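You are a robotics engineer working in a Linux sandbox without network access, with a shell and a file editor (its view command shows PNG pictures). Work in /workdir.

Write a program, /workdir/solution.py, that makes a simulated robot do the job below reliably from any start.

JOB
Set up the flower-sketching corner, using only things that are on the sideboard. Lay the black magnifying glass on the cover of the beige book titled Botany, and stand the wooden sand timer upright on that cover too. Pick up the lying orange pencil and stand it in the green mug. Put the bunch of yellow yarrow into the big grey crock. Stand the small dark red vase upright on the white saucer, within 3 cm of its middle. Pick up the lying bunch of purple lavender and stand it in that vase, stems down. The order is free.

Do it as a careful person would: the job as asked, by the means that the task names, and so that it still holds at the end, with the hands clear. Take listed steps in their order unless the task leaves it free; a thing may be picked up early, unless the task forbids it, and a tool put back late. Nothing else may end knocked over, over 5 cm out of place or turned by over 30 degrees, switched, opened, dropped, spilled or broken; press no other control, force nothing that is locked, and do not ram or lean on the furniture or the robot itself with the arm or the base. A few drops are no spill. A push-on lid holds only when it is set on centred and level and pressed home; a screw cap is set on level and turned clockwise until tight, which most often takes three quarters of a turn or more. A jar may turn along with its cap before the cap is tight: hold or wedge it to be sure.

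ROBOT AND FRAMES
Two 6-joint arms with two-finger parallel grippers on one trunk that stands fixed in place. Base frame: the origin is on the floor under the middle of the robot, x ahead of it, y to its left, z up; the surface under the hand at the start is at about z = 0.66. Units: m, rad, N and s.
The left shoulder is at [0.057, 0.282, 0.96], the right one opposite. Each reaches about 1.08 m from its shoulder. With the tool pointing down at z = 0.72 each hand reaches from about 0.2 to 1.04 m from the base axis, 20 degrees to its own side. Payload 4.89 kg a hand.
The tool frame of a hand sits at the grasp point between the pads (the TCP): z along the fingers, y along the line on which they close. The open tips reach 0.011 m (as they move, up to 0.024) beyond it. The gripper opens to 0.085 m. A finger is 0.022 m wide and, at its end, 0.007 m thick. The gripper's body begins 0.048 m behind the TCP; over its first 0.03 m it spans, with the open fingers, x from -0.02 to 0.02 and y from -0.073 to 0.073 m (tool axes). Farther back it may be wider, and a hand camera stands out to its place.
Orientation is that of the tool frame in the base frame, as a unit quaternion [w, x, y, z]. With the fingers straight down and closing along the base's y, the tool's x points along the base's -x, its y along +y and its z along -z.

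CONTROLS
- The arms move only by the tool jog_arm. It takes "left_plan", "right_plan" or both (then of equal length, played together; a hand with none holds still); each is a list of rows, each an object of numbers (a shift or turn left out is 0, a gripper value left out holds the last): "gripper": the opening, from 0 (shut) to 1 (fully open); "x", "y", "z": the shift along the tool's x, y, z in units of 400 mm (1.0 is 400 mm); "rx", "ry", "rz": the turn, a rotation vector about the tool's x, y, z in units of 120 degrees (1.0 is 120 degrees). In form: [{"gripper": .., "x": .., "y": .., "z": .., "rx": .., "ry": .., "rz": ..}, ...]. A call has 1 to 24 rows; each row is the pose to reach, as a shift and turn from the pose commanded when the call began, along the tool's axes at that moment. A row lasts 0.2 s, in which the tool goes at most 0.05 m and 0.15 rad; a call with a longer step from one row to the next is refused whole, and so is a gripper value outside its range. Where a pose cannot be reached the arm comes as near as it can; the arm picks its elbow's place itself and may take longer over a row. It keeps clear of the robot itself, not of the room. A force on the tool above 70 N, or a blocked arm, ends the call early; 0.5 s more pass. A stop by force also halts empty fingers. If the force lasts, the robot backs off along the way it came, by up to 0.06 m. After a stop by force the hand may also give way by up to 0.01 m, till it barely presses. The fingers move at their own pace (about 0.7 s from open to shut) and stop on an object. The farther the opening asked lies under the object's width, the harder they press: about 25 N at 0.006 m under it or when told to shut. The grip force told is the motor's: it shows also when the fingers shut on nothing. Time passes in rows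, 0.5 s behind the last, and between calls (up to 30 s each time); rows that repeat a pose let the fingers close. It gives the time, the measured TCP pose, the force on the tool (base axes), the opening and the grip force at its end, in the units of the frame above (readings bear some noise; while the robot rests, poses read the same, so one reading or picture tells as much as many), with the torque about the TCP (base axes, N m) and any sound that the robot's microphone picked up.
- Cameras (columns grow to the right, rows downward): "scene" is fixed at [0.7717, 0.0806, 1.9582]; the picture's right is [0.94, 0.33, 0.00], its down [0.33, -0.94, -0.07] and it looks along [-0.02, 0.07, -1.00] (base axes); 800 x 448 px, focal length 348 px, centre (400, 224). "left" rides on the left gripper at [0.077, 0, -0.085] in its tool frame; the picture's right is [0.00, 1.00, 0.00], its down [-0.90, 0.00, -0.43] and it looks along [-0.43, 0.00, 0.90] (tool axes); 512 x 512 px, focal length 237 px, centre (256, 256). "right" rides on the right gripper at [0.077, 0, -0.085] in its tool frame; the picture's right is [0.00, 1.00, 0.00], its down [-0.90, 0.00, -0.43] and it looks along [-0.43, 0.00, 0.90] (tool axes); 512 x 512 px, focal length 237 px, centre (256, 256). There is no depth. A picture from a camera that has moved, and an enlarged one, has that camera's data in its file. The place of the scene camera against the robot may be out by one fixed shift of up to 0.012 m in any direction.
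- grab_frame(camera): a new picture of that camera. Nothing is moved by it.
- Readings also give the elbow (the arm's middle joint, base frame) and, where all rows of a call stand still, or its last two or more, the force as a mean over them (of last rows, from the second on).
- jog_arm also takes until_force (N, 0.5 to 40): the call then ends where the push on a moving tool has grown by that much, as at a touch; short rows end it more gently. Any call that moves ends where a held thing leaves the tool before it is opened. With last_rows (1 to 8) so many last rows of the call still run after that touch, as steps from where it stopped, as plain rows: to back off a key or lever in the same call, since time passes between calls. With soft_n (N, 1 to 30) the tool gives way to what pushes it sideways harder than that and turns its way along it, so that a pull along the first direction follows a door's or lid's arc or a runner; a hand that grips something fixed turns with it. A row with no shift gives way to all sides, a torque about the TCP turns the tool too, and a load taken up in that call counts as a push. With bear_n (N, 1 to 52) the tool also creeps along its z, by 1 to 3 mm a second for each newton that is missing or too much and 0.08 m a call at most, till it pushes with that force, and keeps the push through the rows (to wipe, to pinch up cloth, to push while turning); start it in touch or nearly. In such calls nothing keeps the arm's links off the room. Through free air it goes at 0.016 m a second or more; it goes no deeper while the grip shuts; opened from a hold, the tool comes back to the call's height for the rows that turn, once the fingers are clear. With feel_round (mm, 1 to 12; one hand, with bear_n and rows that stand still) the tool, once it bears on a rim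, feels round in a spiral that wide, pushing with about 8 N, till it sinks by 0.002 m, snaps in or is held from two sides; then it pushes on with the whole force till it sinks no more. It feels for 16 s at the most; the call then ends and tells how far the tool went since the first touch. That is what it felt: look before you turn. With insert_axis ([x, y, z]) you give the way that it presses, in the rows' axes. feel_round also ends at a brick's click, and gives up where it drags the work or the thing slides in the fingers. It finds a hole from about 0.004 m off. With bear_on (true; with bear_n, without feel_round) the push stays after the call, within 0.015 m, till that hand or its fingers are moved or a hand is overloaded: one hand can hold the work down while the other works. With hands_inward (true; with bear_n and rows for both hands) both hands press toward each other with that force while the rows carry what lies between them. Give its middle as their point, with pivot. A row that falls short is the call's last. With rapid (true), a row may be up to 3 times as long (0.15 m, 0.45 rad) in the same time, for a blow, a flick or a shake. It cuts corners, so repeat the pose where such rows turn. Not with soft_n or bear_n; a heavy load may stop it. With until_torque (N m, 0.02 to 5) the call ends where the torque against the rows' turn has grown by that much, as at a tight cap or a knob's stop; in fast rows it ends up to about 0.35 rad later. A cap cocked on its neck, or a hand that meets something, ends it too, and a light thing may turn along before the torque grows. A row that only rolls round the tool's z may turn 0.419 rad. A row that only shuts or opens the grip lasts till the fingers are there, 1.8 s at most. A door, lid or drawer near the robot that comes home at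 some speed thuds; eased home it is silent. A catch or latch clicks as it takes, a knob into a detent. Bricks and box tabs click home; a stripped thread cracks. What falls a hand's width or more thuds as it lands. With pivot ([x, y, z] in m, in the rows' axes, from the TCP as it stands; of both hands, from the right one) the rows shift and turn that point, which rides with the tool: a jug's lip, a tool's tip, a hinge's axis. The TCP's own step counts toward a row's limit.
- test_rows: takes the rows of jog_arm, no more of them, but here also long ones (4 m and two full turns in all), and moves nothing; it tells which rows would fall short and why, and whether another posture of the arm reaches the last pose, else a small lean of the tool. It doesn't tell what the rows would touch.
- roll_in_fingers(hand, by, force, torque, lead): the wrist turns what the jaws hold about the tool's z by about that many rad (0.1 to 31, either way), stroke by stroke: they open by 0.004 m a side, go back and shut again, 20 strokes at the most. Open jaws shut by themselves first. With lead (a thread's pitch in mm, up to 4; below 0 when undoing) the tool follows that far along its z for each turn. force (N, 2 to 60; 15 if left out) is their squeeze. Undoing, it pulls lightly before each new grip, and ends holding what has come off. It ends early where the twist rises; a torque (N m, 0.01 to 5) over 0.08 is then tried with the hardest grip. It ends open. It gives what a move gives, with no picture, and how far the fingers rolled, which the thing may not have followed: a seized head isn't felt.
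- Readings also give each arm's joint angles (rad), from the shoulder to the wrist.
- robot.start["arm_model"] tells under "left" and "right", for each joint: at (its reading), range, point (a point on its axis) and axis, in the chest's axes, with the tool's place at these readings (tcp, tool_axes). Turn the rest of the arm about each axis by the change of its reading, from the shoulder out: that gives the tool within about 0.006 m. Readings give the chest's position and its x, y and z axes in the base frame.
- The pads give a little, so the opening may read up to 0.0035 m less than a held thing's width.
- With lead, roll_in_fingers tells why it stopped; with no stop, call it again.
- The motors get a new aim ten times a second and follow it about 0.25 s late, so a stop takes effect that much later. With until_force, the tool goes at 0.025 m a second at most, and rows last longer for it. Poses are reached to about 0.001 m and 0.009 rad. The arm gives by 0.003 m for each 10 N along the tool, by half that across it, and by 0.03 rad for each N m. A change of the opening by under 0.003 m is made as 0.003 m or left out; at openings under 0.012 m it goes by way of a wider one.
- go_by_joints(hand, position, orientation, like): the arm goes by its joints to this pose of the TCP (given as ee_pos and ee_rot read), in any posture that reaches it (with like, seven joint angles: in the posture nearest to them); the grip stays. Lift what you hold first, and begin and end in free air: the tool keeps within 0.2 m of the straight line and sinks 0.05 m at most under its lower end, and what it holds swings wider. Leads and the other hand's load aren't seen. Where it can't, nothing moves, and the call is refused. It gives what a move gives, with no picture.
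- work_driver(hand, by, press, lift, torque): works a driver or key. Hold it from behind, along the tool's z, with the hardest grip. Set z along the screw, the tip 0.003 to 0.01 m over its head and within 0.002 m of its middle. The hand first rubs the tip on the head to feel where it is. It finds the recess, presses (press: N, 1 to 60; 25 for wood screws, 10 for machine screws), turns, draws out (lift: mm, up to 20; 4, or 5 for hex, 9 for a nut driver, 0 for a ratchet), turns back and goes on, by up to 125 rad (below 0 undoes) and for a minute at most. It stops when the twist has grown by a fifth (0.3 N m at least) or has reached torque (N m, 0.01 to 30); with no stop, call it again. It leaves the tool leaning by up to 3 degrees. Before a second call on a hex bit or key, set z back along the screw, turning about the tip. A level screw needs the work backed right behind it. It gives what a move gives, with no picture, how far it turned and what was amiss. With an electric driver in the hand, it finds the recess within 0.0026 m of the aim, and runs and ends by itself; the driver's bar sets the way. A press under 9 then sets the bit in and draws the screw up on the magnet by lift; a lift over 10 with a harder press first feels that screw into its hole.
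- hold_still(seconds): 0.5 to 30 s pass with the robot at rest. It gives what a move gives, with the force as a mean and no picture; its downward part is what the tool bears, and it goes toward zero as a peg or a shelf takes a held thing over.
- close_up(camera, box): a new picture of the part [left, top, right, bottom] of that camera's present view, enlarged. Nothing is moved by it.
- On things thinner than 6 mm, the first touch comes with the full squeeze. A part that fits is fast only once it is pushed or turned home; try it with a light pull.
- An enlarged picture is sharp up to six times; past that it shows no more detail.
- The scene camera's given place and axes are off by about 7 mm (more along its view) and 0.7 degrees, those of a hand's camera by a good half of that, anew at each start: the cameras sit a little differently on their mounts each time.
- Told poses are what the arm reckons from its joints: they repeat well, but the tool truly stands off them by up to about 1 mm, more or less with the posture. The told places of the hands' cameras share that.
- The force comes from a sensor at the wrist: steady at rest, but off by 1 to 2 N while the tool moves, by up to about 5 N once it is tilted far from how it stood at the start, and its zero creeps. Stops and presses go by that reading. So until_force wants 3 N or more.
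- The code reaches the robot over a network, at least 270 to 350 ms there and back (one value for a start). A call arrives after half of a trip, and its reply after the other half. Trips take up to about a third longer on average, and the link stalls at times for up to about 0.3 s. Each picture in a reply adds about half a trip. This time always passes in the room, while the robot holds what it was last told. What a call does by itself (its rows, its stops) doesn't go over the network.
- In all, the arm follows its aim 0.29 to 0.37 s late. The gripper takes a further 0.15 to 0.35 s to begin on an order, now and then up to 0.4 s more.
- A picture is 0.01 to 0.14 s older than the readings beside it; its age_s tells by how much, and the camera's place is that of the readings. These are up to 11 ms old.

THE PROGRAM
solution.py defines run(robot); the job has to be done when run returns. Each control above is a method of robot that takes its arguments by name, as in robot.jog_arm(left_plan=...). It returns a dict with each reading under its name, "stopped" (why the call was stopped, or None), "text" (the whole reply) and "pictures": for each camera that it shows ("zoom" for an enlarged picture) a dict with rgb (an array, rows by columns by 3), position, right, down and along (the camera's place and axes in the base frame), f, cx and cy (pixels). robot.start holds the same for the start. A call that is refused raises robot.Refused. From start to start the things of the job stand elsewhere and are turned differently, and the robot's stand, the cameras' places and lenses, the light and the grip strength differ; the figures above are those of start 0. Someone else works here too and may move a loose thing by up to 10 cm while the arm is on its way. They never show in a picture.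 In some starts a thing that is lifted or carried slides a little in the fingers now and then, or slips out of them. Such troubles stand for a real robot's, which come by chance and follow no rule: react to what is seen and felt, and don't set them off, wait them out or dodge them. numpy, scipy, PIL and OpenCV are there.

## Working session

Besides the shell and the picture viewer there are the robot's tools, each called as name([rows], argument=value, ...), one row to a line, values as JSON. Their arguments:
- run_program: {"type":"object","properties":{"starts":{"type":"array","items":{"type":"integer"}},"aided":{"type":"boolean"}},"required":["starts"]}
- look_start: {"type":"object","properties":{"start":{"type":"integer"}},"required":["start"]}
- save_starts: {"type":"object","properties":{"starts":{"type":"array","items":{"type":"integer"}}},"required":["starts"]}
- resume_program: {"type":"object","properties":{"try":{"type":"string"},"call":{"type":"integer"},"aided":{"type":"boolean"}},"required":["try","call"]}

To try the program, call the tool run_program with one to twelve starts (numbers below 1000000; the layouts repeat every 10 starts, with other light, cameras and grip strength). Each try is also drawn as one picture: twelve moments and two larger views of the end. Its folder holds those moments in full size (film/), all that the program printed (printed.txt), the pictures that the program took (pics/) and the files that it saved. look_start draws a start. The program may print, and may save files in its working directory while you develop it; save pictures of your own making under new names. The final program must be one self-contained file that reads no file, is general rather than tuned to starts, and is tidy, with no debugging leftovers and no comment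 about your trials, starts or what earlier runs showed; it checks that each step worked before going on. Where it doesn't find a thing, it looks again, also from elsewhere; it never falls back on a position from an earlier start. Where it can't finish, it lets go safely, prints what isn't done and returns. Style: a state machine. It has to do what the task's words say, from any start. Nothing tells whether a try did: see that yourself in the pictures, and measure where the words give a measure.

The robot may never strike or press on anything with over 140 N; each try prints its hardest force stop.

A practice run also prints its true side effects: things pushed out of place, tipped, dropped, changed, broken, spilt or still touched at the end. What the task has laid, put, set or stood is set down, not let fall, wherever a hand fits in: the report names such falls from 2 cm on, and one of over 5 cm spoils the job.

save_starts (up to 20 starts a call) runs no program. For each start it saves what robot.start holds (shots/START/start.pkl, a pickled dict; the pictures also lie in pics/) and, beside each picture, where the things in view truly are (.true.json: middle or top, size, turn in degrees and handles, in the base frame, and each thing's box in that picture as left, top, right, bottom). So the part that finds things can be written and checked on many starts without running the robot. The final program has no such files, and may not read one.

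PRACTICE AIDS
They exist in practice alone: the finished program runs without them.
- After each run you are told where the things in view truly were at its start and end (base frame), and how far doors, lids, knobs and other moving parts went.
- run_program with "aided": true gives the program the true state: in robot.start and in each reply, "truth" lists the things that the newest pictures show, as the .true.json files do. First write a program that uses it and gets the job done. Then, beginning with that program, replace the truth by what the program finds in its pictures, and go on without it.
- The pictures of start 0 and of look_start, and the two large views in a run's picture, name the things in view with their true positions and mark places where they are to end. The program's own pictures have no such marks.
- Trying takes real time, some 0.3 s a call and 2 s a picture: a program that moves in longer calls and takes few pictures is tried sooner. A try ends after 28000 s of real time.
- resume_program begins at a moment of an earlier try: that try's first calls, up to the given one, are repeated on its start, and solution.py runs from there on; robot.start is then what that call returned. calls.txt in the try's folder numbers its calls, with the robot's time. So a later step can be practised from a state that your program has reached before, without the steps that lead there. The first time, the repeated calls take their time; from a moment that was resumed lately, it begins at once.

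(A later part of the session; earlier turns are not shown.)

run_program(starts=[224,240,241,242,243,244,245,246,247,248,249])

```text
start 224: the program ran to its end; ended at 556 s after 290 calls; force stops 0; side effects: none; picture: runs/091_start224/film.png
truly, at the start (base frame, m): magnifying glass middle [0.525, -0.178, 0.664], turned 170.0 degrees; botany book middle [0.738, -0.272, 0.696], turned -36.0 degrees; sand timer middle [0.791, 0.07, 0.7], turned 2.0 degrees; pencil middle [0.241, 0.127, 0.664], turned 45.0 degrees; mug top [0.476, 0.414, 0.667], turned -138.0 degrees; yarrow bunch middle [0.4, 0.176, 0.678], turned -49.0 degrees; stoneware crock middle [0.867, -0.077, 0.779], turned -45.0 degrees; glazed vase middle [0.636, 0.108, 0.715], turned 106.0 degrees; saucer middle [0.541, 0.005, 0.669], turned -64.0 degrees; lavender bunch middle [0.518, 0.228, 0.671], turned -52.0 degrees; red vase top [0.636, 0.108, 0.665], turned 106.0 degrees
truly, at the end (base frame, m): magnifying glass middle [0.789, -0.263, 0.704], turned -30.0 degrees; botany book middle [0.775, -0.295, 0.696], turned -22.0 degrees; sand timer middle [0.763, -0.329, 0.74], turned -43.0 degrees; pencil middle [0.488, 0.427, 0.741], turned 102.0 degrees; mug top [0.476, 0.414, 0.667], turned -138.0 degrees; yarrow bunch middle [0.863, -0.087, 0.757], turned -5.0 degrees; stoneware crock middle [0.867, -0.077, 0.779], turned -45.0 degrees; glazed vase middle [0.54, 0.005, 0.72], turned 105.0 degrees; saucer middle [0.541, 0.005, 0.669], turned -64.0 degrees; lavender bunch middle [0.536, 0.009, 0.781], turned -146.0 degrees; red vase top [0.54, 0.005, 0.67], turned 105.0 degrees
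truly, parts that move: right sideboard door turns from 0 (shut) to 100 (open) degrees: 0 at the start, 0 to 0 on the way, 0 at the end
set_down: the magnifier met something on its way down
set_down: the magnifier met something on its way down
set_down: the magnifier met something on its way down
grasp: stopped in row 4 (left hand): the held thing left the tool; the commanded pose is now the measured one

start 240: the program ran to its end; ended at 434 s after 206 calls; force stops 0; side effects: none; picture: runs/091_start240/film.png
truly, at the start (base frame, m): magnifying glass middle [0.772, 0.004, 0.664], turned 54.0 degrees; botany book middle [0.773, -0.237, 0.696], turned -36.0 degrees; sand timer middle [0.727, 0.198, 0.7], turned 89.0 degrees; pencil middle [0.276, 0.162, 0.664], turned 45.0 degrees; yarrow bunch middle [0.435, 0.211, 0.678], turned -49.0 degrees; stoneware crock middle [0.969, -0.066, 0.779], turned 126.0 degrees; glazed vase middle [0.616, 0.067, 0.715], turned 80.0 degrees; saucer middle [0.489, -0.094, 0.669], turned -133.0 degrees; lavender bunch middle [0.525, 0.402, 0.671], turned 161.0 degrees; red vase top [0.616, 0.067, 0.665], turned 80.0 degrees
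truly, at the end (base frame, m): magnifying glass middle [0.753, -0.08, 0.664], turned 58.0 degrees; botany book middle [0.773, -0.237, 0.696], turned -36.0 degrees; sand timer middle [0.795, -0.209, 0.74], turned 60.0 degrees; pencil middle [0.359, 0.586, 0.739], turned 173.0 degrees; mug top [0.371, 0.572, 0.667], turned -111.0 degrees; yarrow bunch middle [0.997, -0.048, 0.764], turned -61.0 degrees; stoneware crock middle [0.969, -0.066, 0.779], turned 126.0 degrees; glazed vase middle [0.488, -0.093, 0.72], turned 65.0 degrees; saucer middle [0.489, -0.094, 0.669], turned -133.0 degrees; lavender bunch middle [0.486, -0.088, 0.781], turned -134.0 degrees; red vase top [0.488, -0.093, 0.67], turned 65.0 degrees
truly, parts that move: right sideboard door turns from 0 (shut) to 100 (open) degrees: 0 at the start, 0 to 0 on the way, 0 at the end; middle sideboard door turns from 0 (shut) to 100 (open) degrees: 0 at the start, 0 to 0 on the way, 0 at the end
grasp: the magnifier has been moved
Not done: the magnifying glass lies on the book

start 241: the program ran to its end; ended at 413 s after 212 calls; force stops 0; side effects: none; picture: runs/091_start241/film.png
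truly, at the start (base frame, m): magnifying glass middle [0.595, -0.245, 0.664], turned 53.0 degrees; botany book middle [0.774, -0.308, 0.696], turned -36.0 degrees; sand timer middle [0.749, 0.072, 0.7], turned 141.0 degrees; pencil middle [0.276, 0.091, 0.664], turned 45.0 degrees; yarrow bunch middle [0.435, 0.141, 0.678], turned -49.0 degrees; stoneware crock middle [0.902, -0.112, 0.779], turned -45.0 degrees; glazed vase middle [0.791, 0.004, 0.715], turned -107.0 degrees; saucer middle [0.504, -0.126, 0.669], turned 93.0 degrees; lavender bunch middle [0.6, 0.255, 0.671], turned 138.0 degrees; red vase top [0.791, 0.004, 0.665], turned -107.0 degrees
truly, at the end (base frame, m): magnifying glass middle [0.753, -0.334, 0.704], turned -29.0 degrees; botany book middle [0.774, -0.307, 0.696], turned -36.0 degrees; sand timer middle [0.797, -0.281, 0.74], turned 130.0 degrees; pencil middle [0.498, 0.411, 0.742], turned 29.0 degrees; mug top [0.484, 0.394, 0.667], turned -175.0 degrees; yarrow bunch middle [0.898, -0.128, 0.758], turned -4.0 degrees; stoneware crock middle [0.902, -0.112, 0.779], turned -45.0 degrees; glazed vase middle [0.509, -0.127, 0.72], turned -108.0 degrees; saucer middle [0.504, -0.126, 0.669], turned 93.0 degrees; lavender bunch middle [0.505, -0.123, 0.781], turned -151.0 degrees; red vase top [0.509, -0.127, 0.67], turned -108.0 degrees
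truly, parts that move: right sideboard door turns from 0 (shut) to 100 (open) degrees: 0 at the start, 0 to 0 on the way, 0 at the end; middle sideboard door turns from 0 (shut) to 100 (open) degrees: 0 at the start, 0 to 0 on the way, 0 at the end

start 242: the program ran to its end; ended at 414 s after 207 calls; force stops 0; side effects: none; picture: runs/091_start242/film.png
truly, at the start (base frame, m): magnifying glass middle [0.609, -0.114, 0.664], turned 29.0 degrees; botany book middle [0.809, -0.272, 0.696], turned -36.0 degrees; sand timer middle [0.742, 0.152, 0.7], turned -59.0 degrees; pencil middle [0.312, 0.127, 0.664], turned 45.0 degrees; mug top [0.604, 0.356, 0.667], turned 152.0 degrees; yarrow bunch middle [0.471, 0.176, 0.678], turned -49.0 degrees; stoneware crock middle [0.989, -0.078, 0.779], turned 47.0 degrees; glazed vase middle [0.7, 0.021, 0.715], turned 92.0 degrees; saucer middle [0.545, -0.01, 0.669], turned -45.0 degrees; lavender bunch middle [0.582, 0.224, 0.671], turned -45.0 degrees; red vase top [0.7, 0.021, 0.665], turned 92.0 degrees
truly, at the end (base frame, m): magnifying glass middle [0.788, -0.3, 0.704], turned -30.0 degrees; botany book middle [0.809, -0.272, 0.696], turned -36.0 degrees; sand timer middle [0.832, -0.246, 0.74], turned -89.0 degrees; pencil middle [0.622, 0.361, 0.739], turned -162.0 degrees; mug top [0.604, 0.356, 0.667], turned 152.0 degrees; yarrow bunch middle [0.99, -0.067, 0.745], turned 47.0 degrees; stoneware crock middle [0.989, -0.078, 0.779], turned 47.0 degrees; glazed vase middle [0.545, -0.01, 0.72], turned 92.0 degrees; saucer middle [0.545, -0.01, 0.669], turned -45.0 degrees; lavender bunch middle [0.541, -0.006, 0.781], turned -88.0 degrees; red vase top [0.545, -0.01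, 0.67], turned 92.0 degrees
truly, parts that move: middle sideboard door turns from 0 (shut) to 100 (open) degrees: 0 at the start, 0 to 0 on the way, 0 at the end

start 243: the program ran to its end; ended at 445 s after 227 calls; force stops 0; side effects: none; picture: runs/091_start243/film.png
truly, at the start (base frame, m): magnifying glass middle [0.676, -0.169, 0.664], turned -132.0 degrees; botany book middle [0.809, -0.343, 0.696], turned -36.0 degrees; sand timer middle [0.652, -0.033, 0.7], turned -114.0 degrees; pencil middle [0.312, 0.056, 0.664], turned 45.0 degrees; mug top [0.452, 0.363, 0.667], turned 151.0 degrees; yarrow bunch middle [0.471, 0.105, 0.678], turned -49.0 degrees; stoneware crock middle [0.938, -0.148, 0.779], turned -45.0 degrees; glazed vase middle [0.779, 0.105, 0.715], turned 58.0 degrees; saucer middle [0.503, -0.156, 0.669], turned -63.0 degrees; lavender bunch middle [0.624, 0.198, 0.671], turned 127.0 degrees; red vase top [0.779, 0.105, 0.665], turned 58.0 degrees
truly, at the end (base frame, m): magnifying glass middle [0.788, -0.372, 0.704], turned 150.0 degrees; botany book middle [0.809, -0.343, 0.696], turned -36.0 degrees; sand timer middle [0.83, -0.316, 0.74], turned -144.0 degrees; pencil middle [0.468, 0.378, 0.742], turned 35.0 degrees; mug top [0.452, 0.363, 0.667], turned 151.0 degrees; yarrow bunch middle [0.944, -0.15, 0.755], turned -128.0 degrees; stoneware crock middle [0.938, -0.148, 0.779], turned -45.0 degrees; glazed vase middle [0.503, -0.157, 0.72], turned 43.0 degrees; saucer middle [0.503, -0.156, 0.669], turned -63.0 degrees; lavender bunch middle [0.505, -0.162, 0.781], turned 83.0 degrees; red vase top [0.503, -0.157, 0.67], turned 43.0 degrees
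truly, parts that move: right sideboard door turns from 0 (shut) to 100 (open) degrees: 0 at the start, 0 to 0 on the way, 0 at the end; middle sideboard door turns from 0 (shut) to 100 (open) degrees: 0 at the start, 0 to 0 on the way, 0 at the end
grasp: the pencil has been moved

start 244: the program ran to its end; ended at 448 s after 223 calls; force stops 0; side effects: none; picture: runs/091_start244/film.png
truly, at the start (base frame, m): magnifying glass middle [0.525, -0.178, 0.664], turned 170.0 degrees; botany book middle [0.738, -0.272, 0.696], turned -36.0 degrees; sand timer middle [0.791, 0.07, 0.7], turned 2.0 degrees; pencil middle [0.241, 0.127, 0.664], turned 45.0 degrees; mug top [0.476, 0.414, 0.667], turned -138.0 degrees; yarrow bunch middle [0.4, 0.176, 0.678], turned -49.0 degrees; stoneware crock middle [0.867, -0.077, 0.779], turned -45.0 degrees; glazed vase middle [0.636, 0.108, 0.715], turned 106.0 degrees; saucer middle [0.541, 0.005, 0.669], turned -64.0 degrees; lavender bunch middle [0.518, 0.228, 0.671], turned -52.0 degrees; red vase top [0.636, 0.108, 0.665], turned 106.0 degrees
truly, at the end (base frame, m): magnifying glass middle [0.717, -0.303, 0.704], turned 150.0 degrees; botany book middle [0.738, -0.272, 0.696], turned -36.0 degrees; sand timer middle [0.76, -0.244, 0.74], turned -28.0 degrees; pencil middle [0.487, 0.427, 0.74], turned 148.0 degrees; mug top [0.476, 0.414, 0.667], turned -138.0 degrees; yarrow bunch middle [0.865, -0.079, 0.756], turned -3.0 degrees; stoneware crock middle [0.867, -0.077, 0.779], turned -45.0 degrees; glazed vase middle [0.54, 0.005, 0.72], turned 106.0 degrees; saucer middle [0.541, 0.005, 0.669], turned -64.0 degrees; lavender bunch middle [0.536, 0.009, 0.781], turned -153.0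 degrees; red vase top [0.54, 0.005, 0.67], turned 106.0 degrees
truly, parts that move: right sideboard door turns from 0 (shut) to 100 (open) degrees: 0 at the start, 0 to 0 on the way, 0 at the end; middle sideboard door turns from 0 (shut) to 100 (open) degrees: 0 at the start, 0 to 0 on the way, 0 at the end

start 245: the program ran to its end; ended at 429 s after 212 calls; force stops 0; side effects: none; picture: runs/091_start245/film.png
truly, at the start (base frame, m): magnifying glass middle [0.42, -0.177, 0.664], turned -146.0 degrees; botany book middle [0.479, -0.415, 0.696], turned -81.0 degrees; sand timer middle [0.699, -0.134, 0.7], turned -176.0 degrees; pencil middle [0.41, 0.219, 0.664], turned 0.0 degrees; mug top [0.768, 0.438, 0.667], turned 170.0 degrees; yarrow bunch middle [0.557, 0.141, 0.678], turned -94.0 degrees; stoneware crock middle [0.708, -0.368, 0.779], turned -90.0 degrees; glazed vase middle [0.597, -0.21, 0.715], turned 13.0 degrees; saucer middle [0.575, -0.063, 0.669], turned 164.0 degrees; lavender bunch middle [0.764, 0.052, 0.671], turned 115.0 degrees; red vase top [0.597, -0.21, 0.665], turned 13.0 degrees
truly, at the end (base frame, m): magnifying glass middle [0.513, -0.408, 0.704], turned 105.0 degrees; botany book middle [0.479, -0.415, 0.696], turned -81.0 degrees; sand timer middle [0.445, -0.423, 0.74], turned 155.0 degrees; pencil middle [0.786, 0.443, 0.739], turned 72.0 degrees; mug top [0.768, 0.438, 0.667], turned 170.0 degrees; yarrow bunch middle [0.717, -0.359, 0.745], turned 0.0 degrees; stoneware crock middle [0.708, -0.368, 0.779], turned -90.0 degrees; glazed vase middle [0.573, -0.062, 0.72], turned 29.0 degrees; saucer middle [0.575, -0.063, 0.669], turned 164.0 degrees; lavender bunch middle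 [0.57, -0.058, 0.781], turned -93.0 degrees; red vase top [0.573, -0.062, 0.67], turned 29.0 degrees
truly, parts that move: middle sideboard door turns from 0 (shut) to 100 (open) degrees: 0 at the start, 0 to 0 on the way, 0 at the end

start 246: the program ran to its end; ended at 496 s after 256 calls; force stops 0; side effects: none; picture: runs/091_start246/film.png
truly, at the start (base frame, m): magnifying glass middle [0.467, -0.169, 0.664], turned 126.0 degrees; botany book middle [0.738, -0.272, 0.696], turned -36.0 degrees; sand timer middle [0.68, 0.204, 0.7], turned 46.0 degrees; pencil middle [0.241, 0.127, 0.664], turned 45.0 degrees; mug top [0.36, 0.435, 0.667], turned 14.0 degrees; yarrow bunch middle [0.4, 0.176, 0.678], turned -49.0 degrees; stoneware crock middle [0.867, -0.077, 0.779], turned -45.0 degrees; glazed vase middle [0.733, 0.033, 0.715], turned -32.0 degrees; saucer middle [0.525, -0.052, 0.669], turned -142.0 degrees; lavender bunch middle [0.535, 0.198, 0.671], turned 139.0 degrees
truly, at the end (base frame, m): magnifying glass middle [0.717, -0.301, 0.704], turned 135.0 degrees; botany book middle [0.738, -0.272, 0.696], turned -36.0 degrees; sand timer middle [0.761, -0.246, 0.74], turned 19.0 degrees; pencil middle [0.363, 0.453, 0.739], turned 125.0 degrees; yarrow bunch middle [0.865, -0.092, 0.758], turned 3.0 degrees; stoneware crock middle [0.867, -0.077, 0.779], turned -45.0 degrees; glazed vase middle [0.527, -0.054, 0.72], turned -48.0 degrees; saucer middle [0.525, -0.052, 0.669], turned -142.0 degrees; lavender bunch middle [0.526, -0.047, 0.778], turned -24.0 degrees; red vase top [0.527, -0.054, 0.67], turned -48.0 degrees
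truly, parts that move: right sideboard door turns from 0 (shut) to 100 (open) degrees: 0 at the start, 0 to 0 on the way, 0 at the end; middle sideboard door turns from 0 (shut) to 100 (open) degrees: 0 at the start, 0 to 0 on the way, 0 at the end
grasp: the magnifier has been moved
grasp: stopped in row 4 (right hand): the held thing left the tool; the commanded pose is now the measured one

start 247: the program ran to its end; ended at 413 s after 197 calls; force stops 0; side effects: none; picture: runs/091_start247/film.png
truly, at the start (base frame, m): magnifying glass middle [0.691, -0.131, 0.664], turned 42.0 degrees; botany book middle [0.809, -0.343, 0.696], turned -36.0 degrees; sand timer middle [0.569, -0.001, 0.7], turned 66.0 degrees; pencil middle [0.312, 0.056, 0.664], turned 45.0 degrees; mug top [0.429, 0.415, 0.667], turned -77.0 degrees; yarrow bunch middle [0.471, 0.105, 0.678], turned -49.0 degrees; stoneware crock middle [0.938, -0.148, 0.779], turned -45.0 degrees; glazed vase middle [0.747, 0.082, 0.715], turned -53.0 degrees; saucer middle [0.45, -0.11, 0.669], turned -65.0 degrees; lavender bunch middle [0.609, 0.2, 0.671], turned 125.0 degrees; red vase top [0.747, 0.082, 0.665], turned -53.0 degrees
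truly, at the end (base frame, m): magnifying glass middle [0.79, -0.372, 0.704], turned -30.0 degrees; botany book middle [0.809, -0.343, 0.696], turned -36.0 degrees; sand timer middle [0.83, -0.316, 0.74], turned 36.0 degrees; pencil middle [0.424, 0.433, 0.739], turned 157.0 degrees; mug top [0.429, 0.415, 0.667], turned -77.0 degrees; yarrow bunch middle [0.965, -0.139, 0.761], turned -74.0 degrees; stoneware crock middle [0.938, -0.148, 0.779], turned -45.0 degrees; glazed vase middle [0.452, -0.111, 0.72], turned -54.0 degrees; saucer middle [0.45, -0.11, 0.669], turned -65.0 degrees; lavender bunch middle [0.456, -0.116, 0.783], turned 152.0 degrees; red vase top [0.452, -0.111, 0.67], turned -54.0 degrees
truly, parts that move: middle sideboard door turns from 0 (shut) to 100 (open) degrees: 0 at the start, 0 to 0 on the way, 0 at the end

start 248: the program ran to its end; ended at 468 s after 222 calls; force stops 0; side effects: none; picture: runs/091_start248/film.png
truly, at the start (base frame, m): magnifying glass middle [0.691, -0.126, 0.664], turned 154.0 degrees; botany book middle [0.809, -0.272, 0.696], turned -36.0 degrees; sand timer middle [0.879, 0.053, 0.7], turned 141.0 degrees; pencil middle [0.312, 0.127, 0.664], turned 45.0 degrees; mug top [0.443, 0.47, 0.667], turned 152.0 degrees; yarrow bunch middle [0.471, 0.176, 0.678], turned -49.0 degrees; stoneware crock middle [0.938, -0.077, 0.779], turned -45.0 degrees; glazed vase middle [0.788, 0.003, 0.715], turned 177.0 degrees; saucer middle [0.561, -0.022, 0.669], turned 129.0 degrees; lavender bunch middle [0.702, 0.225, 0.671], turned -25.0 degrees
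truly, at the end (base frame, m): magnifying glass middle [0.789, -0.3, 0.704], turned 150.0 degrees; botany book middle [0.809, -0.272, 0.696], turned -36.0 degrees; sand timer middle [0.831, -0.244, 0.74], turned 125.0 degrees; pencil middle [0.449, 0.491, 0.742], turned -91.0 degrees; yarrow bunch middle [0.947, -0.068, 0.756], turned -59.0 degrees; stoneware crock middle [0.938, -0.077, 0.779], turned -45.0 degrees; glazed vase middle [0.56, -0.022, 0.72], turned -180.0 degrees; saucer middle [0.561, -0.022, 0.669], turned 129.0 degrees; lavender bunch middle [0.562, -0.028, 0.777], turned -171.0 degrees; red vase top [0.56, -0.022, 0.67], turned -180.0 degrees
truly, parts that move: right sideboard door turns from 0 (shut) to 100 (open) degrees: 0 at the start, 0 to 0 on the way, 0 at the end; middle sideboard door turns from 0 (shut) to 100 (open) degrees: 0 at the start, 0 to 0 on the way, 0 at the end

start 249: the program ran to its end; ended at 423 s after 202 calls; force stops 0; side effects: none; picture: runs/091_start249/film.png
truly, at the start (base frame, m): magnifying glass middle [0.431, -0.107, 0.664], turned 144.0 degrees; botany book middle [0.773, -0.308, 0.696], turned -36.0 degrees; sand timer middle [0.704, 0.071, 0.7], turned 149.0 degrees; pencil middle [0.276, 0.091, 0.664], turned 45.0 degrees; yarrow bunch middle [0.435, 0.14, 0.678], turned -49.0 degrees; stoneware crock middle [0.902, -0.113, 0.779], turned -45.0 degrees; glazed vase middle [0.775, -0.01, 0.715], turned -84.0 degrees; saucer middle [0.552, -0.066, 0.669], turned -48.0 degrees; lavender bunch middle [0.616, 0.25, 0.671], turned -76.0 degrees
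truly, at the end (base frame, m): magnifying glass middle [0.754, -0.337, 0.704], turned 135.0 degrees; botany book middle [0.773, -0.308, 0.696], turned -36.0 degrees; sand timer middle [0.794, -0.28, 0.74], turned 119.0 degrees; pencil middle [0.392, 0.463, 0.742], turned -71.0 degrees; yarrow bunch middle [0.894, -0.102, 0.746], turned -173.0 degrees; stoneware crock middle [0.902, -0.113, 0.779], turned -45.0 degrees; glazed vase middle [0.552, -0.065, 0.72], turned -89.0 degrees; saucer middle [0.552, -0.066, 0.669], turned -48.0 degrees; lavender bunch middle [0.548, -0.071, 0.779], turned 43.0 degrees; red vase top [0.552, -0.065, 0.67], turned -89.0 degrees
truly, parts that move: middle sideboard door turns from 0 (shut) to 100 (open) degrees: 0 at the start, 0 to 0 on the way, 0 at the end; right sideboard door turns from 0 (shut) to 100 (open) degrees: 0 at the start, 0 to 0 on the way, 0 at the end
```

```bash
cd /workdir; cat runs/091_start240/printed.txt; head -60 runs/091_start240/calls.txt | cut -c1-110; ls runs/091_start240/pics | tr '\n' ' '; grep -n "has been moved" -B32 -A22 src/70*.py | head -150
```

```text
grasp: the magnifier has been moved
Not done: the magnifying glass lies on the book
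1 2.0 s jog_arm
2 3.3 s hold_still
3 5.7 s jog_arm
4 9.3 s jog_arm
5 12.3 s jog_arm
6 12.7 s grab_frame
7 17.5 s jog_arm
8 17.8 s grab_frame
9 21.1 s jog_arm
10 21.4 s grab_frame
11 25.8 s jog_arm
12 31.1 s jog_arm
13 31.4 s grab_frame
14 36.3 s jog_arm
15 36.8 s grab_frame
16 40.0 s jog_arm
17 40.4 s grab_frame
18 46.0 s jog_arm
19 46.4 s grab_frame
20 47.1 s close_up
21 47.7 s close_up
22 48.3 s close_up
23 81.9 s jog_arm
24 83.5 s jog_arm
25 84.7 s jog_arm
26 85.1 s grab_frame
27 87.8 s jog_arm
28 89.8 s jog_arm
29 90.2 s grab_frame
30 93.5 s jog_arm
31 95.9 s jog_arm
32 97.1 s jog_arm
33 97.5 s grab_frame
34 98.9 s jog_arm
35 102.7 s jog_arm
36 104.3 s jog_arm
37 110.2 s jog_arm
38 110.6 s grab_frame
39 111.3 s close_up
40 111.8 s close_up
41 112.5 s close_up
42 122.0 s jog_arm
43 124.0 s jog_arm
44 125.6 s jog_arm
45 126.0 s grab_frame
46 127.6 s jog_arm
47 128.8 s jog_arm
48 130.6 s jog_arm
49 131.0 s grab_frame
50 134.2 s jog_arm
51 134.6 s grab_frame
52 137.3 s jog_arm
53 139.1 s jog_arm
54 140.9 s jog_arm
55 145.4 s jog_arm
56 145.8 s grab_frame
57 148.3 s jog_arm
58 151.4 s jog_arm
59 154.5 s jog_arm
60 154.9 s grab_frame
000_left.json 000_left.png 000_right.json 000_right.png 000_scene.json 000_scene.png 008_left.json 008_left.png 011_left.json 011_left.png 013_left.json 013_left.png 018_right.json 018_right.png 021_right.json 021_right.png 023_right.json 023_right.png 026_scene.json 026_scene.png 027_zoom.json 027_zoom.png 028_zoom.json 028_zoom.png 029_zoom.json 029_zoom.png 034_right.json 034_right.png 038_right.json 038_right.png 043_right.json 043_right.png 051_scene.json 051_scene.png 052_zoom.json 052_zoom.png 053_zoom.json 053_zoom.png 054_zoom.json 054_zoom.png 059_right.json 059_right.png 064_right.json 064_right.png 066_right.json 066_right.png 073_right.json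 073_right.png 078_right.json 078_right.png 081_right.json 081_right.png 086_right.json 086_right.png 089_right.json 089_right.png 094_right.json 094_right.png 105_scene.json 105_scene.png 106_zoom.json 106_zoom.png 110_left.json 110_left.png 111_scene.json 111_scene.png 112_zoom.json 112_zoom.png 115_right.json 115_right.png 116_scene.json 116_scene.png 117_zoom.json 117_zoom.png 120_right.json 120_right.png 123_right.json 123_right.png 126_right.json 126_right.png 131_right.json 131_right.png 136_right.json 136_right.png 139_right.json 139_right.png 145_left.json 145_left.png 148_left.json 148_left.png 153_left.json 153_left.png 165_right.json 165_right.png 166_zoom.json 166_zoom.png 171_right.json 171_right.png 172_zoom.json 172_zoom.png 174_right.json 174_right.png 175_zoom.json 175_zoom.png 181_right.json 181_right.png 184_left.json 184_left.png 190_left.json 190_left.png 193_left.json 193_left.png 197_left.json 197_left.png 208_right.json 208_right.png 209_zoom.json 209_zoom.png 215_right.json 215_right.png 219_left.json 219_left.png 220_scene.json 220_scene.png 221_zoom.json 221_zoom.png 227_left.json 227_left.png 228_zoom.json 228_zoom.png 232_scene.json 232_scene.png 233_zoom.json 233_zoom.png 234_scene.json 234_scene.png 235_zoom.json 235_zoom.png 236_scene.json 236_scene.png 237_zoom.json 237_zoom.png 238_scene.json 238_scene.png 239_zoom.json 239_zoom.png 127-            scene.things[name] = scene.things[HOLDER[name]]
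128-            scene.placed.add(name)
129-        else:
130-            print(f"the {name} cannot be found")
131-            self.given_up.add(name)
132-        return State.CHOOSE
133-
134-    def approach(self):
135-        """Takes the open hand over the thing and looks at it from there."""
136-        transfer, rig = self.transfer, self.rig
137-        name, arm = transfer.name, transfer.arm
138-        self.park(other(arm))
139-        self.go(arm, transfer.q_hover)
140-        rig.set_opening(arm, FULL_OPENING if rig.opening(arm) > 0.08 else GRIP[name].opening)
141-        if self.relocate(name, arm) > 0.015:
142-            return State.CHOOSE
143-        self.go(arm, transfer.q_hover)
144-        must(rig.set_opening(arm, GRIP[name].opening))
145-        return State.SLIDE if name == "cramped lavender" else State.GRASP
146-
147-    def reach_down(self):
148-        """Lowers the open fingers round the thing. Returns the tool's pose."""
149-        rig, name, arm = self.rig, self.transfer.name, self.transfer.arm
150-        pose = self.scene.things[name] @ self.transfer.grasp
151-        must(rig.move(arm, pose.backed(0.05), 0.015))
152-        if not self.has_gone(name, arm):
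153-            if GRIP[name].tip_height is None:
154-                must(rig.move(arm, pose, 0.005, until_force=5))
155-            else:
156-                pose = self.feel_for_top(arm, pose, GRIP[name])
157-            if not self.has_gone(name, arm):
158-                return pose
159:        raise Setback(f"the {name} has been moved")
160-
161-    def slide(self):
162-        """Pushes the lavender, which lies loose between the open fingers, to where there is room round its heads."""
163-        rig, arm, down = self.rig, self.transfer.arm, self.transfer.set_down
164-        way = down.pose.p - down.above.p
165-        rig.move(arm, self.reach_down().shifted(way), 0.005, until_force=6)
166-        rig.move(arm, rig.aim[arm].shifted(-0.006 * unit(way)), 0.005)
167-        must(rig.move(arm, rig.aim[arm].backed(HOVER), 0.012))
168-        self.wanted = self.name
169-        return State.SEARCH
170-
171-    def grasp(self):
172-        """Closes the fingers on the thing and lifts it."""
173-        rig, transfer = self.rig, self.transfer
174-        name, arm = transfer.name, transfer.arm
175-        pose = self.reach_down()
176-        self.close_on(arm, GRIP[name])
177-        transfer.grasp = self.scene.things[name].inverse() @ pose
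178-        self.held[arm] = transfer
179-        must(rig.move(arm, pose.shifted(0.015 * UP), 0.005))
180-        must(rig.move(arm, pose.shifted(LIFT * UP), 0.014))
181-        self.check_hold(arm)
```

View /workdir/runs/091_start240/film.png

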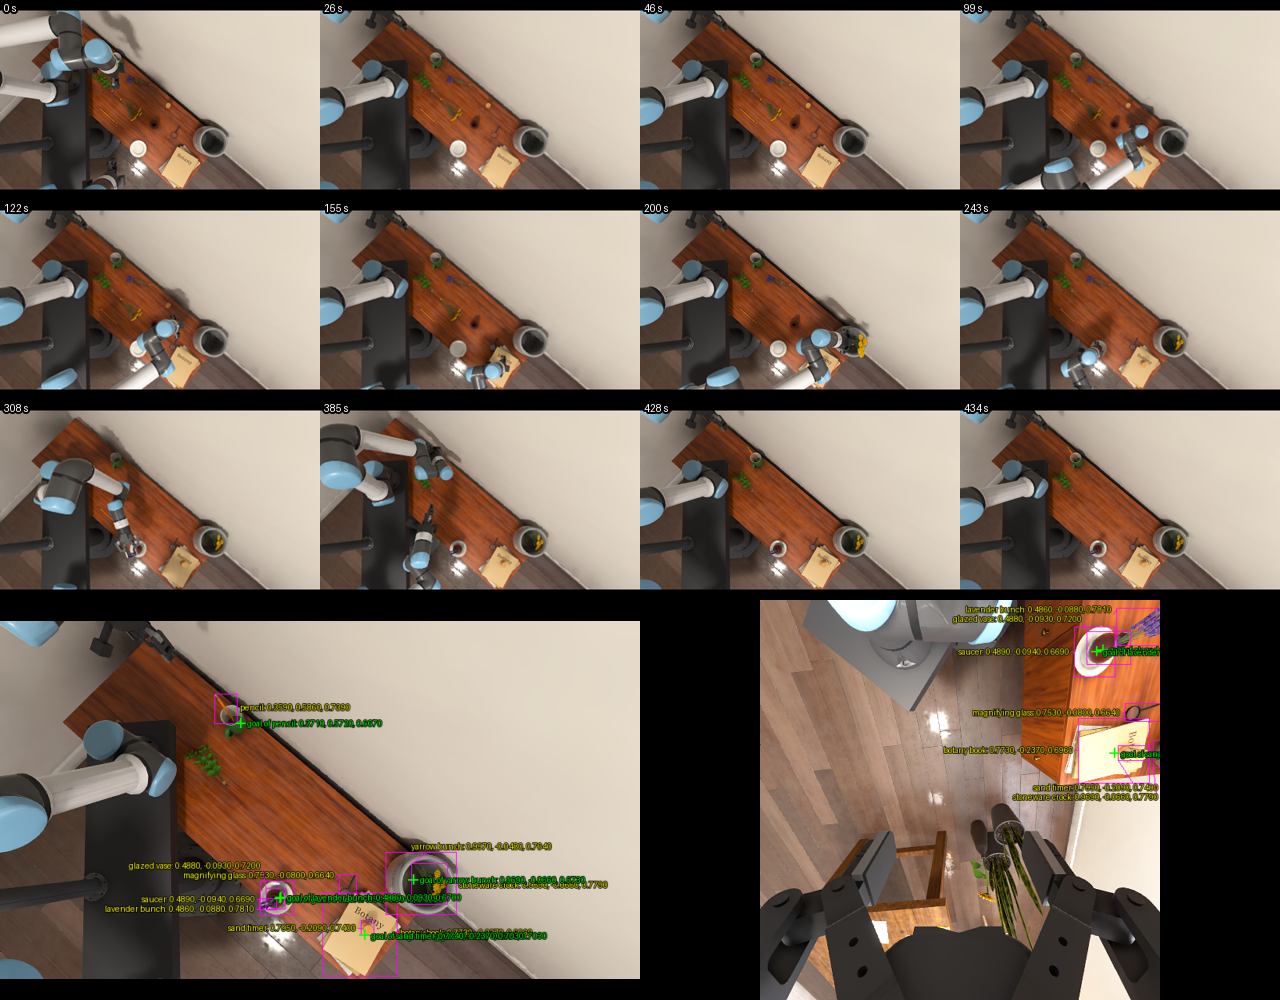

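```bash
cd /workdir; cat src/70*.py
```

```text
# ---------------------------------------------------------------- the job

class State(Enum):
    SURVEY, CHOOSE, SEARCH, APPROACH, SLIDE, GRASP, CARRY, ALIGN, SET_DOWN, CHECK, NUDGE, RECOVER, PUT_BACK, REVIEW, DONE = range(15)


LEEWAY = {"lavender": 0.002, "pencil": 0.008, "yarrow": 0.003}      # how far a lower end may be off as it goes in
BEYOND = {"lavender": 0.003, "pencil": 0.016, "yarrow": 0.0}        # how far below its set-down a floor is felt for
LEAST_DEPTH = {"lavender": 0.05, "pencil": 0.03, "yarrow": 0.02}    # how far above its set-down it may be let go


class Job(Skills):
    """The state machine. Each state's method returns the next state or raises Setback."""

    FAILURES, ATTEMPTS, SECONDS = 6, 10, 1000       # the first two count for each thing

    def __init__(self, robot):
        super().__init__(robot)
        self.failures, self.attempts = dict.fromkeys(HOLDER, 0), dict.fromkeys(HOLDER, 0)
        self.name, self.transfer = None, None       # the thing that is being dealt with, and how
        self.wanted = None                          # the thing to search for
        self.given_up, self.nudges, self.reviews = set(), 0, 0

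    def run(self):
        state = State.SURVEY
        while state is not State.DONE:
            if self.rig.reading["time_s"] > self.SECONDS and state in (State.CHOOSE, State.SEARCH, State.CARRY):
                self.given_up.update(HOLDER)
                state = State.PUT_BACK if self.held else State.REVIEW
            try:
                state = getattr(self, state.name.lower())()
            except (Setback, self.rig.robot.Refused) as setback:
                print(f"{state.name.lower()}: {setback}")
                self.wanted = setback.name if isinstance(setback, Missing) else None
                state = State.DONE if state in (State.SURVEY, State.REVIEW) else State.RECOVER
        for name in HOLDER:
            if self.scene is None or name not in self.scene.placed:
                print("Not done:", WORDS[name])

    def survey(self):
        """Finds the sideboard, the cameras' true places, and the things."""
        rig = self.rig
        views = [rig.view_of(camera, rig.robot.start["pictures"][camera]) for camera in ("scene", *ARMS)]
        board = find_board(views, SURFACE_HEIGHT)
        rig.try_strength()
        spots = [board.point(u, v) for u in np.arange(board.ends[0] - 0.15, board.ends[1], 0.12) for v in (-0.1, -0.25, -0.38)]
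        spots = [spot for spot in spots if min(gap(spot, shoulder(arm)) for arm in ARMS) > 0.36]
        self.scene = Scene(board, clutter=[(*spot[:2], -1, 0.1, board.z + 0.25) for spot in spots])
        for arm in ARMS:
            self.parking[arm] = parking_posture(self.planner().space(arm, FULL_OPENING), arm, views[0].pose.p)
        for arm in ARMS:
            views += self.sweep(arm, (0.12, 0.0, -0.12), (1.3, -1.3, 0.3))
        views += self.overview()
        rig.camera_error = calibrate(views, board)
        views = [view.corrected(rig.camera_error[view.camera]) for view in views]
        self.scene.board = board = find_board(views, SURFACE_HEIGHT)
        for name in dict.fromkeys([*HOLDER.values(), *HOLDER]):
            self.note(name, views)
        places_along = [board.local(pose.p)[0] + side for pose in self.scene.things.values() for side in (-0.1, 0.1)]
        board.ends = (min(board.ends[0], *places_along), max(board.ends[1], *places_along))
        self.scene.clutter = find_clutter(views, self.scene)
        return State.CHOOSE

    def note(self, name, views):
        """Searches the views for a thing, on the top and on the book, and tells whether it was found."""
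        scene, board = self.scene, self.scene.board
        heights = [BOOK_TOP] if name == "book" else [0.0, BOOK_TOP] if name in BODY else [0.0]
        for height in heights:
            pose = find_anywhere(name, views, board, board.z + height)
            if pose and name in BODY and abs(scene.support(name, pose) - pose.p[2]) > 0.001:
                pose = find_near(name, views, Pose(at_height(pose.p, scene.support(name, pose)), pose.R), 0.05)
            if pose:
                scene.things[name] = pose
                return True
        return False

    def choose(self):
        """Picks the next thing whose holder is ready, and a way to take it there."""
        scene = self.scene
        for name, holder in HOLDER.items():
            if name in scene.placed or {name, holder} & self.given_up or (holder in HOLDER and holder not in scene.placed):
                continue
            self.name, self.transfer = name, None
            kind = AWKWARD[name] if AWKWARD.get(name) in scene.things else name
            self.wanted = next((needed for needed in (kind, holder) if needed not in scene.things), None)
            if self.wanted:
                return State.SEARCH
            if kind == name and name not in LENGTH and scene.rests_in_place(name):
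                scene.placed.add(name)
                continue
            transfers = self.transfers_for(kind) if self.attempts[name] < self.ATTEMPTS else []
            if transfers:
                self.attempts[name] += 1
                self.transfer = transfers[self.failures[name] // 2 % len(transfers)]
                del scene.things[kind]
                scene.things[self.transfer.name] = self.transfer.thing
                return State.APPROACH
        return State.REVIEW

    def transfers_for(self, kind):
        """The best ways to move a thing; the lavender may also be pushed aside first."""
        present, transfers = {arm: self.rig.joints(arm) for arm in ARMS}, []
        others = {name: pose for name, pose in self.scene.things.items() if name != kind}
        for taken_as in ("lavender", "cramped lavender") if self.name == "lavender" else (kind,):
            scene = replace(self.scene, things={**others, taken_as: self.scene.things[kind]})
            transfers += Planner(scene, self.parking).transfers(taken_as, present)
        detour = 4 + self.attempts[self.name]
        return sorted(transfers, key=lambda transfer: transfer.cost + detour * (transfer.name not in HOLDER))[:3]

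    def search(self):
        """Looks all over the sideboard for a thing that is not where it was."""
        name, scene = self.wanted.split()[-1], self.scene
        kinds = [name, AWKWARD[name]] if name in AWKWARD else [name]
        for kind in kinds:
            scene.things.pop(kind, None)
        scene.placed -= {name} | {held for held in HOLDER if HOLDER[held] == name}
        views = self.overview()
        for arm in (None, *ARMS):
            if arm:
                views += self.sweep(arm, (0.3, 0.1, -0.1), (0.3, -0.6, 1.0))
            kind = next((kind for kind in kinds if self.note(kind, views)), None)
            if kind:
                own = tubes_of(kind, scene.things[kind])
                scene.clutter = [tube for tube in scene.clutter if all(gap(tube, part) > part[3] + 0.03 for part in own)]
                return State.CHOOSE
        if name in LENGTH and HOLDER[name] in scene.things and self.is_in_place(name, None):
            scene.things[name] = scene.things[HOLDER[name]]
            scene.placed.add(name)
        else:
            print(f"the {name} cannot be found")
            self.given_up.add(name)
        return State.CHOOSE

    def approach(self):
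        """Takes the open hand over the thing and looks at it from there."""
        transfer, rig = self.transfer, self.rig
        name, arm = transfer.name, transfer.arm
        self.park(other(arm))
        self.go(arm, transfer.q_hover)
        rig.set_opening(arm, FULL_OPENING if rig.opening(arm) > 0.08 else GRIP[name].opening)
        if self.relocate(name, arm) > 0.015:
            return State.CHOOSE
        self.go(arm, transfer.q_hover)
        must(rig.set_opening(arm, GRIP[name].opening))
        return State.SLIDE if name == "cramped lavender" else State.GRASP

    def reach_down(self):
        """Lowers the open fingers round the thing. Returns the tool's pose."""
        rig, name, arm = self.rig, self.transfer.name, self.transfer.arm
        pose = self.scene.things[name] @ self.transfer.grasp
        must(rig.move(arm, pose.backed(0.05), 0.015))
        if not self.has_gone(name, arm):
            if GRIP[name].tip_height is None:
                must(rig.move(arm, pose, 0.005, until_force=5))
            else:
                pose = self.feel_for_top(arm, pose, GRIP[name])
            if not self.has_gone(name, arm):
                return pose
        raise Setback(f"the {name} has been moved")

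    def slide(self):
        """Pushes the lavender, which lies loose between the open fingers, to where there is room round its heads."""
        rig, arm, down = self.rig, self.transfer.arm, self.transfer.set_down
        way = down.pose.p - down.above.p
        rig.move(arm, self.reach_down().shifted(way), 0.005, until_force=6)
        rig.move(arm, rig.aim[arm].shifted(-0.006 * unit(way)), 0.005)
        must(rig.move(arm, rig.aim[arm].backed(HOVER), 0.012))
        self.wanted = self.name
        return State.SEARCH

    def grasp(self):
        """Closes the fingers on the thing and lifts it."""
        rig, transfer = self.rig, self.transfer
        name, arm = transfer.name, transfer.arm
        pose = self.reach_down()
        self.close_on(arm, GRIP[name])
        transfer.grasp = self.scene.things[name].inverse() @ pose
        self.held[arm] = transfer
        must(rig.move(arm, pose.shifted(0.015 * UP), 0.005))
        must(rig.move(arm, pose.shifted(LIFT * UP), 0.014))
        self.check_hold(arm)
        return State.CARRY

    def carry(self):
        """Takes the thing to just above its place."""
        transfer = self.transfer
        name, arm = transfer.name, transfer.arm
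        if name in UPRIGHT:
            return State.PUT_BACK
        down = self.planner().set_down(name, arm, transfer.grasp, self.rig.joints(arm))
        if down is None:
            self.park(other(arm))
            down = self.planner().set_down(name, arm, transfer.grasp, self.rig.joints(arm))
        if down is None:
            self.failures[name] += 1
            return State.PUT_BACK
        transfer.set_down = down
        self.go(arm, down.q_above)
        self.check_hold(arm)
        return State.ALIGN

    def align(self):
        """Sees where the holder is now, and how a long thing hangs in the fingers, and corrects for both."""
        rig, transfer = self.rig, self.transfer
        name, arm, holder = transfer.name, transfer.arm, HOLDER[transfer.name]
        views = self.watch_lower_end() if name in LOWER_END else self.look_at_held() if name == "yarrow" else []
        for _ in range(4):
            tool, before, thing = rig.pose(arm), self.scene.things[holder], self.as_seen(views)
            off = float(np.linalg.norm(thing.p - self.held_pose().p)) if thing else 0.0
            grasp = thing.inverse() @ tool if thing and off > LEEWAY[name] else transfer.grasp
            self.relocate(holder, arm, views)
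            shift = self.scene.things[holder].p - before.p
            down = Planner(self.scene, self.parking).corrected(transfer, grasp, shift)
            crowded = self.planner().corrected(transfer, grasp, shift) is None
            transfer.grasp = grasp
            if np.linalg.norm(shift) > 0.02 or (down and np.linalg.norm(down.above.p - tool.p) > 0.05):
                return State.CARRY
            if crowded:
                self.park(other(arm))
            if down is None:
                raise Setback(f"there is no room to lower the {name} here")
            transfer.set_down = down
            must(rig.move(arm, down.above, 0.008))
            if crowded or not thing or max(off, np.linalg.norm(shift)) < 2 * LEEWAY[name]:
                return State.SET_DOWN
            views = self.look_at_held()
        raise Setback(f"the {name} does not keep still")

    def held_pose(self):
        return self.rig.pose(self.transfer.arm) @ self.transfer.grasp.inverse()

    def look_at_held(self):
        """A close picture of the yarrow from above, or of another long thing's lower end by the other hand."""
        camera, half = ("scene", 0.25) if self.transfer.name == "yarrow" else (other(self.transfer.arm), 0.12)
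        return [self.rig.look_closely(self.rig.look(camera), corners_round(self.held_pose().p, half))]

    def sights(self, views):
        name, tool = self.transfer.name, self.rig.pose(self.transfer.arm)
        return list(filter(None, (sight_lower_end(name, view, self.held_pose(), tool) for view in views)))

    def as_seen(self, views):
        """The held thing's pose as the views show it, or None."""
        name, tool = self.transfer.name, self.rig.pose(self.transfer.arm)
        if name == "yarrow":
            return pose_by_heads(views[0], self.held_pose(), tool)
        sights = self.sights(views)
        return hanging_pose(name, sights, self.held_pose(), tool) if sights else None

    def watch_lower_end(self):
        """Pictures by the other hand: across the pads, and for the lavender from a second side."""
        name, arm, tool = self.transfer.name, self.transfer.arm, self.rig.pose(self.transfer.arm)
        end = self.held_pose().apply(AXIS_HEIGHT[name] * UP)
        needed = 2 if name == "lavender" else 1
        first = tool.R[:, 1 if name == "lavender" else 2]
        views, seen = [], 0
        for elevation in (0.55,) * 2 * needed + (0.8,):
            avoided = [view.pose.p - end for view in views] or [first]
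            new = self.watch(other(arm), [end + 0.04 * UP, end - 0.03 * UP], avoided, elevation, 0.12)
            views, seen = views + new, seen + len(self.sights(new))
            if seen >= needed:
                break
        else:
            raise Setback(f"the other hand cannot see the {name}'s lower end")
        self.check_hold(arm)
        return views

    def set_down(self):
        """Lowers the thing till it is borne and, if its holder is still there, lets go."""
        name, arm, holder = self.transfer.name, self.transfer.arm, HOLDER[self.transfer.name]
        self.lower_into_place()
        if self.has_gone(holder, other(arm) if name in LENGTH else arm):
            must(self.rig.move(arm, self.transfer.set_down.above, 0.008))
            if self.relocate(holder, arm) > 0.01:
                return State.CARRY
            self.lower_into_place()
        self.release(arm)
        return State.CHECK

    def lower_into_place(self):
        name, arm = self.transfer.name, self.transfer.arm
        if self.lower(arm, self.transfer.set_down.pose, BEYOND.get(name, 0.008)) > LEAST_DEPTH.get(name, 0.025):
            raise Setback(f"the {name} met something on its way down")

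    def check(self):
        """Makes sure by sight that the thing is in its place."""
        name, arm = self.transfer.name, self.transfer.arm
        if name not in LENGTH:
            pose = self.scene.things[name]
            self.scene.things[name] = Pose(at_height(pose.p, self.scene.support(name, pose)), turn(azimuth(pose.R[:, 0]) * UP))
        if self.is_in_place(name, arm):
            self.scene.placed.add(name)
            return State.CHOOSE
        if name == "yarrow" and self.nudges < 3:
            return State.NUDGE
        raise Missing(name)

    def nudge(self):
        """Presses lightly on the stems of yarrow that has caught across the crock's mouth, so that it slides in."""
        rig, arm, crock = self.rig, self.transfer.arm, self.scene.things["crock"]
        self.nudges += 1
        sightings = (find_across_mouth(view, crock) for view in self.glimpses(arm, crock.p + CROCK_HEIGHT * UP))
        pose = next(filter(None, sightings), None)
        if pose is None:
            raise Missing("yarrow")
        self.scene.things["yarrow"] = pose
        down = self.planner().press(arm, pose.apply(0.075 * X_AXIS), rig.joints(arm))
        if down is None:
            raise Setback("the yarrow has caught on the rim, out of reach")
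        rig.set_opening(arm, 0.0)
        self.go(arm, down.q_above)
        rig.move(arm, down.pose, 0.004, until_force=5)
        must(rig.move(arm, down.above, 0.008))
        return State.CHECK

    def is_in_place(self, name, arm):
        if name not in LENGTH:
            self.relocate(name, arm)
            return self.scene.rests_in_place(name)
        holder = self.scene.things[HOLDER[name]]
        self.scene.placed.add(name)
        seen = any(shows_in_holder(name, view, holder) for view in self.glimpses(arm, holder.p + LENGTH[name] * UP))
        self.scene.placed.discard(name)
        return seen

    def recover(self):
        """After a setback: frees the hands, and goes on with what is still held or looks for what is not."""
        rig, name = self.rig, self.name
        self.failures[name] += 1
        if self.failures[name] >= self.FAILURES:
            self.given_up.add(name)
        if self.failures[name] >= 3 * self.FAILURES:
            return State.DONE
        for arm in [arm for arm in self.held if not self.holds(arm)]:
            lost = self.held.pop(arm)
            self.scene.things[lost.name] = rig.pose(arm) @ lost.grasp.inverse()
        if self.transfer:
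            self.draw_back(self.transfer)
        if self.held:
            self.transfer = next(iter(self.held.values()))
            slipping = rig.opening(self.transfer.arm) < 0.75 * GRIP[self.transfer.name].width
            hopeless = slipping or self.wanted or name in self.given_up or self.failures[name] % 3 == 0
            return State.PUT_BACK if hopeless else State.CARRY
        self.wanted = self.wanted or name
        return State.SEARCH

    def draw_back(self, transfer):
        """Takes the hand straight back out of a tight place."""
        rig, arm = self.rig, transfer.arm
        tool, down = rig.pose(arm), transfer.set_down
        if arm in self.held:
            if gap(tool.p, down.above.p) < 0.08 and tool.p[2] < down.above.p[2]:
                rig.move(arm, down.above, 0.008)
            elif tool.p[2] < self.scene.board.z + LIFT:
                rig.move(arm, tool.shifted(LIFT * UP), 0.01)
            return
        rig.set_opening(arm, max(rig.opening(arm), GRIP[transfer.name].opening))
        behind = tool.backed(GRIP[transfer.name].retreat)
        q = joints_for(arm, [tool, behind], np.sign(rig.joints(arm)[4]))
        room, room_behind = self.planner().space(arm, rig.opening(arm)).room(q)
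        if room < 0.02 and room_behind > room:
            rig.move(arm, behind, 0.012, until_force=10)

    def put_back(self):
        """Sets the held thing down on a free part of the top or, if it cannot get there, on what is under it."""
        rig, (arm, transfer) = self.rig, next(iter(self.held.items()))
        down = Planner(self.scene, self.parking).put_back(transfer.name, arm, transfer.grasp, rig.joints(arm))
        if down and self.failures[self.name] < 2 * self.FAILURES:
            transfer.set_down = down
            self.park(other(arm))
            self.go(arm, down.q_above)
            self.lower(arm, down.pose, 0.008)
        else:
            self.lower(arm, Pose(at_height(rig.pose(arm).p, self.scene.board.z), rig.aim[arm].R), 0.0)
        self.release(arm)
        self.park(arm)
        if self.wanted:
            self.scene.things.pop(self.wanted, None)
        self.wanted = transfer.name
        return State.SEARCH

    def review(self):
        """With the hands out of the way, makes sure that all that was placed is still there."""
        scene = self.scene
        for arm in ARMS:
            self.park(arm)
        self.reviews += 1
        for name in [name for name in HOLDER if name in scene.placed and (name, True) != ("vase", "lavender" in scene.placed)]:
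            try:
                there = self.is_in_place(name, None)
            except Missing:
                there = False
            if there:
                scene.placed.add(name)
            elif self.reviews < 3 and name not in self.given_up:
                self.name, self.transfer, self.wanted = name, None, name
                return State.SEARCH
            else:
                scene.placed.discard(name)
        for arm in ARMS:
            self.park(arm)
        return State.DONE


def run(robot):
    Job(robot).run()
```

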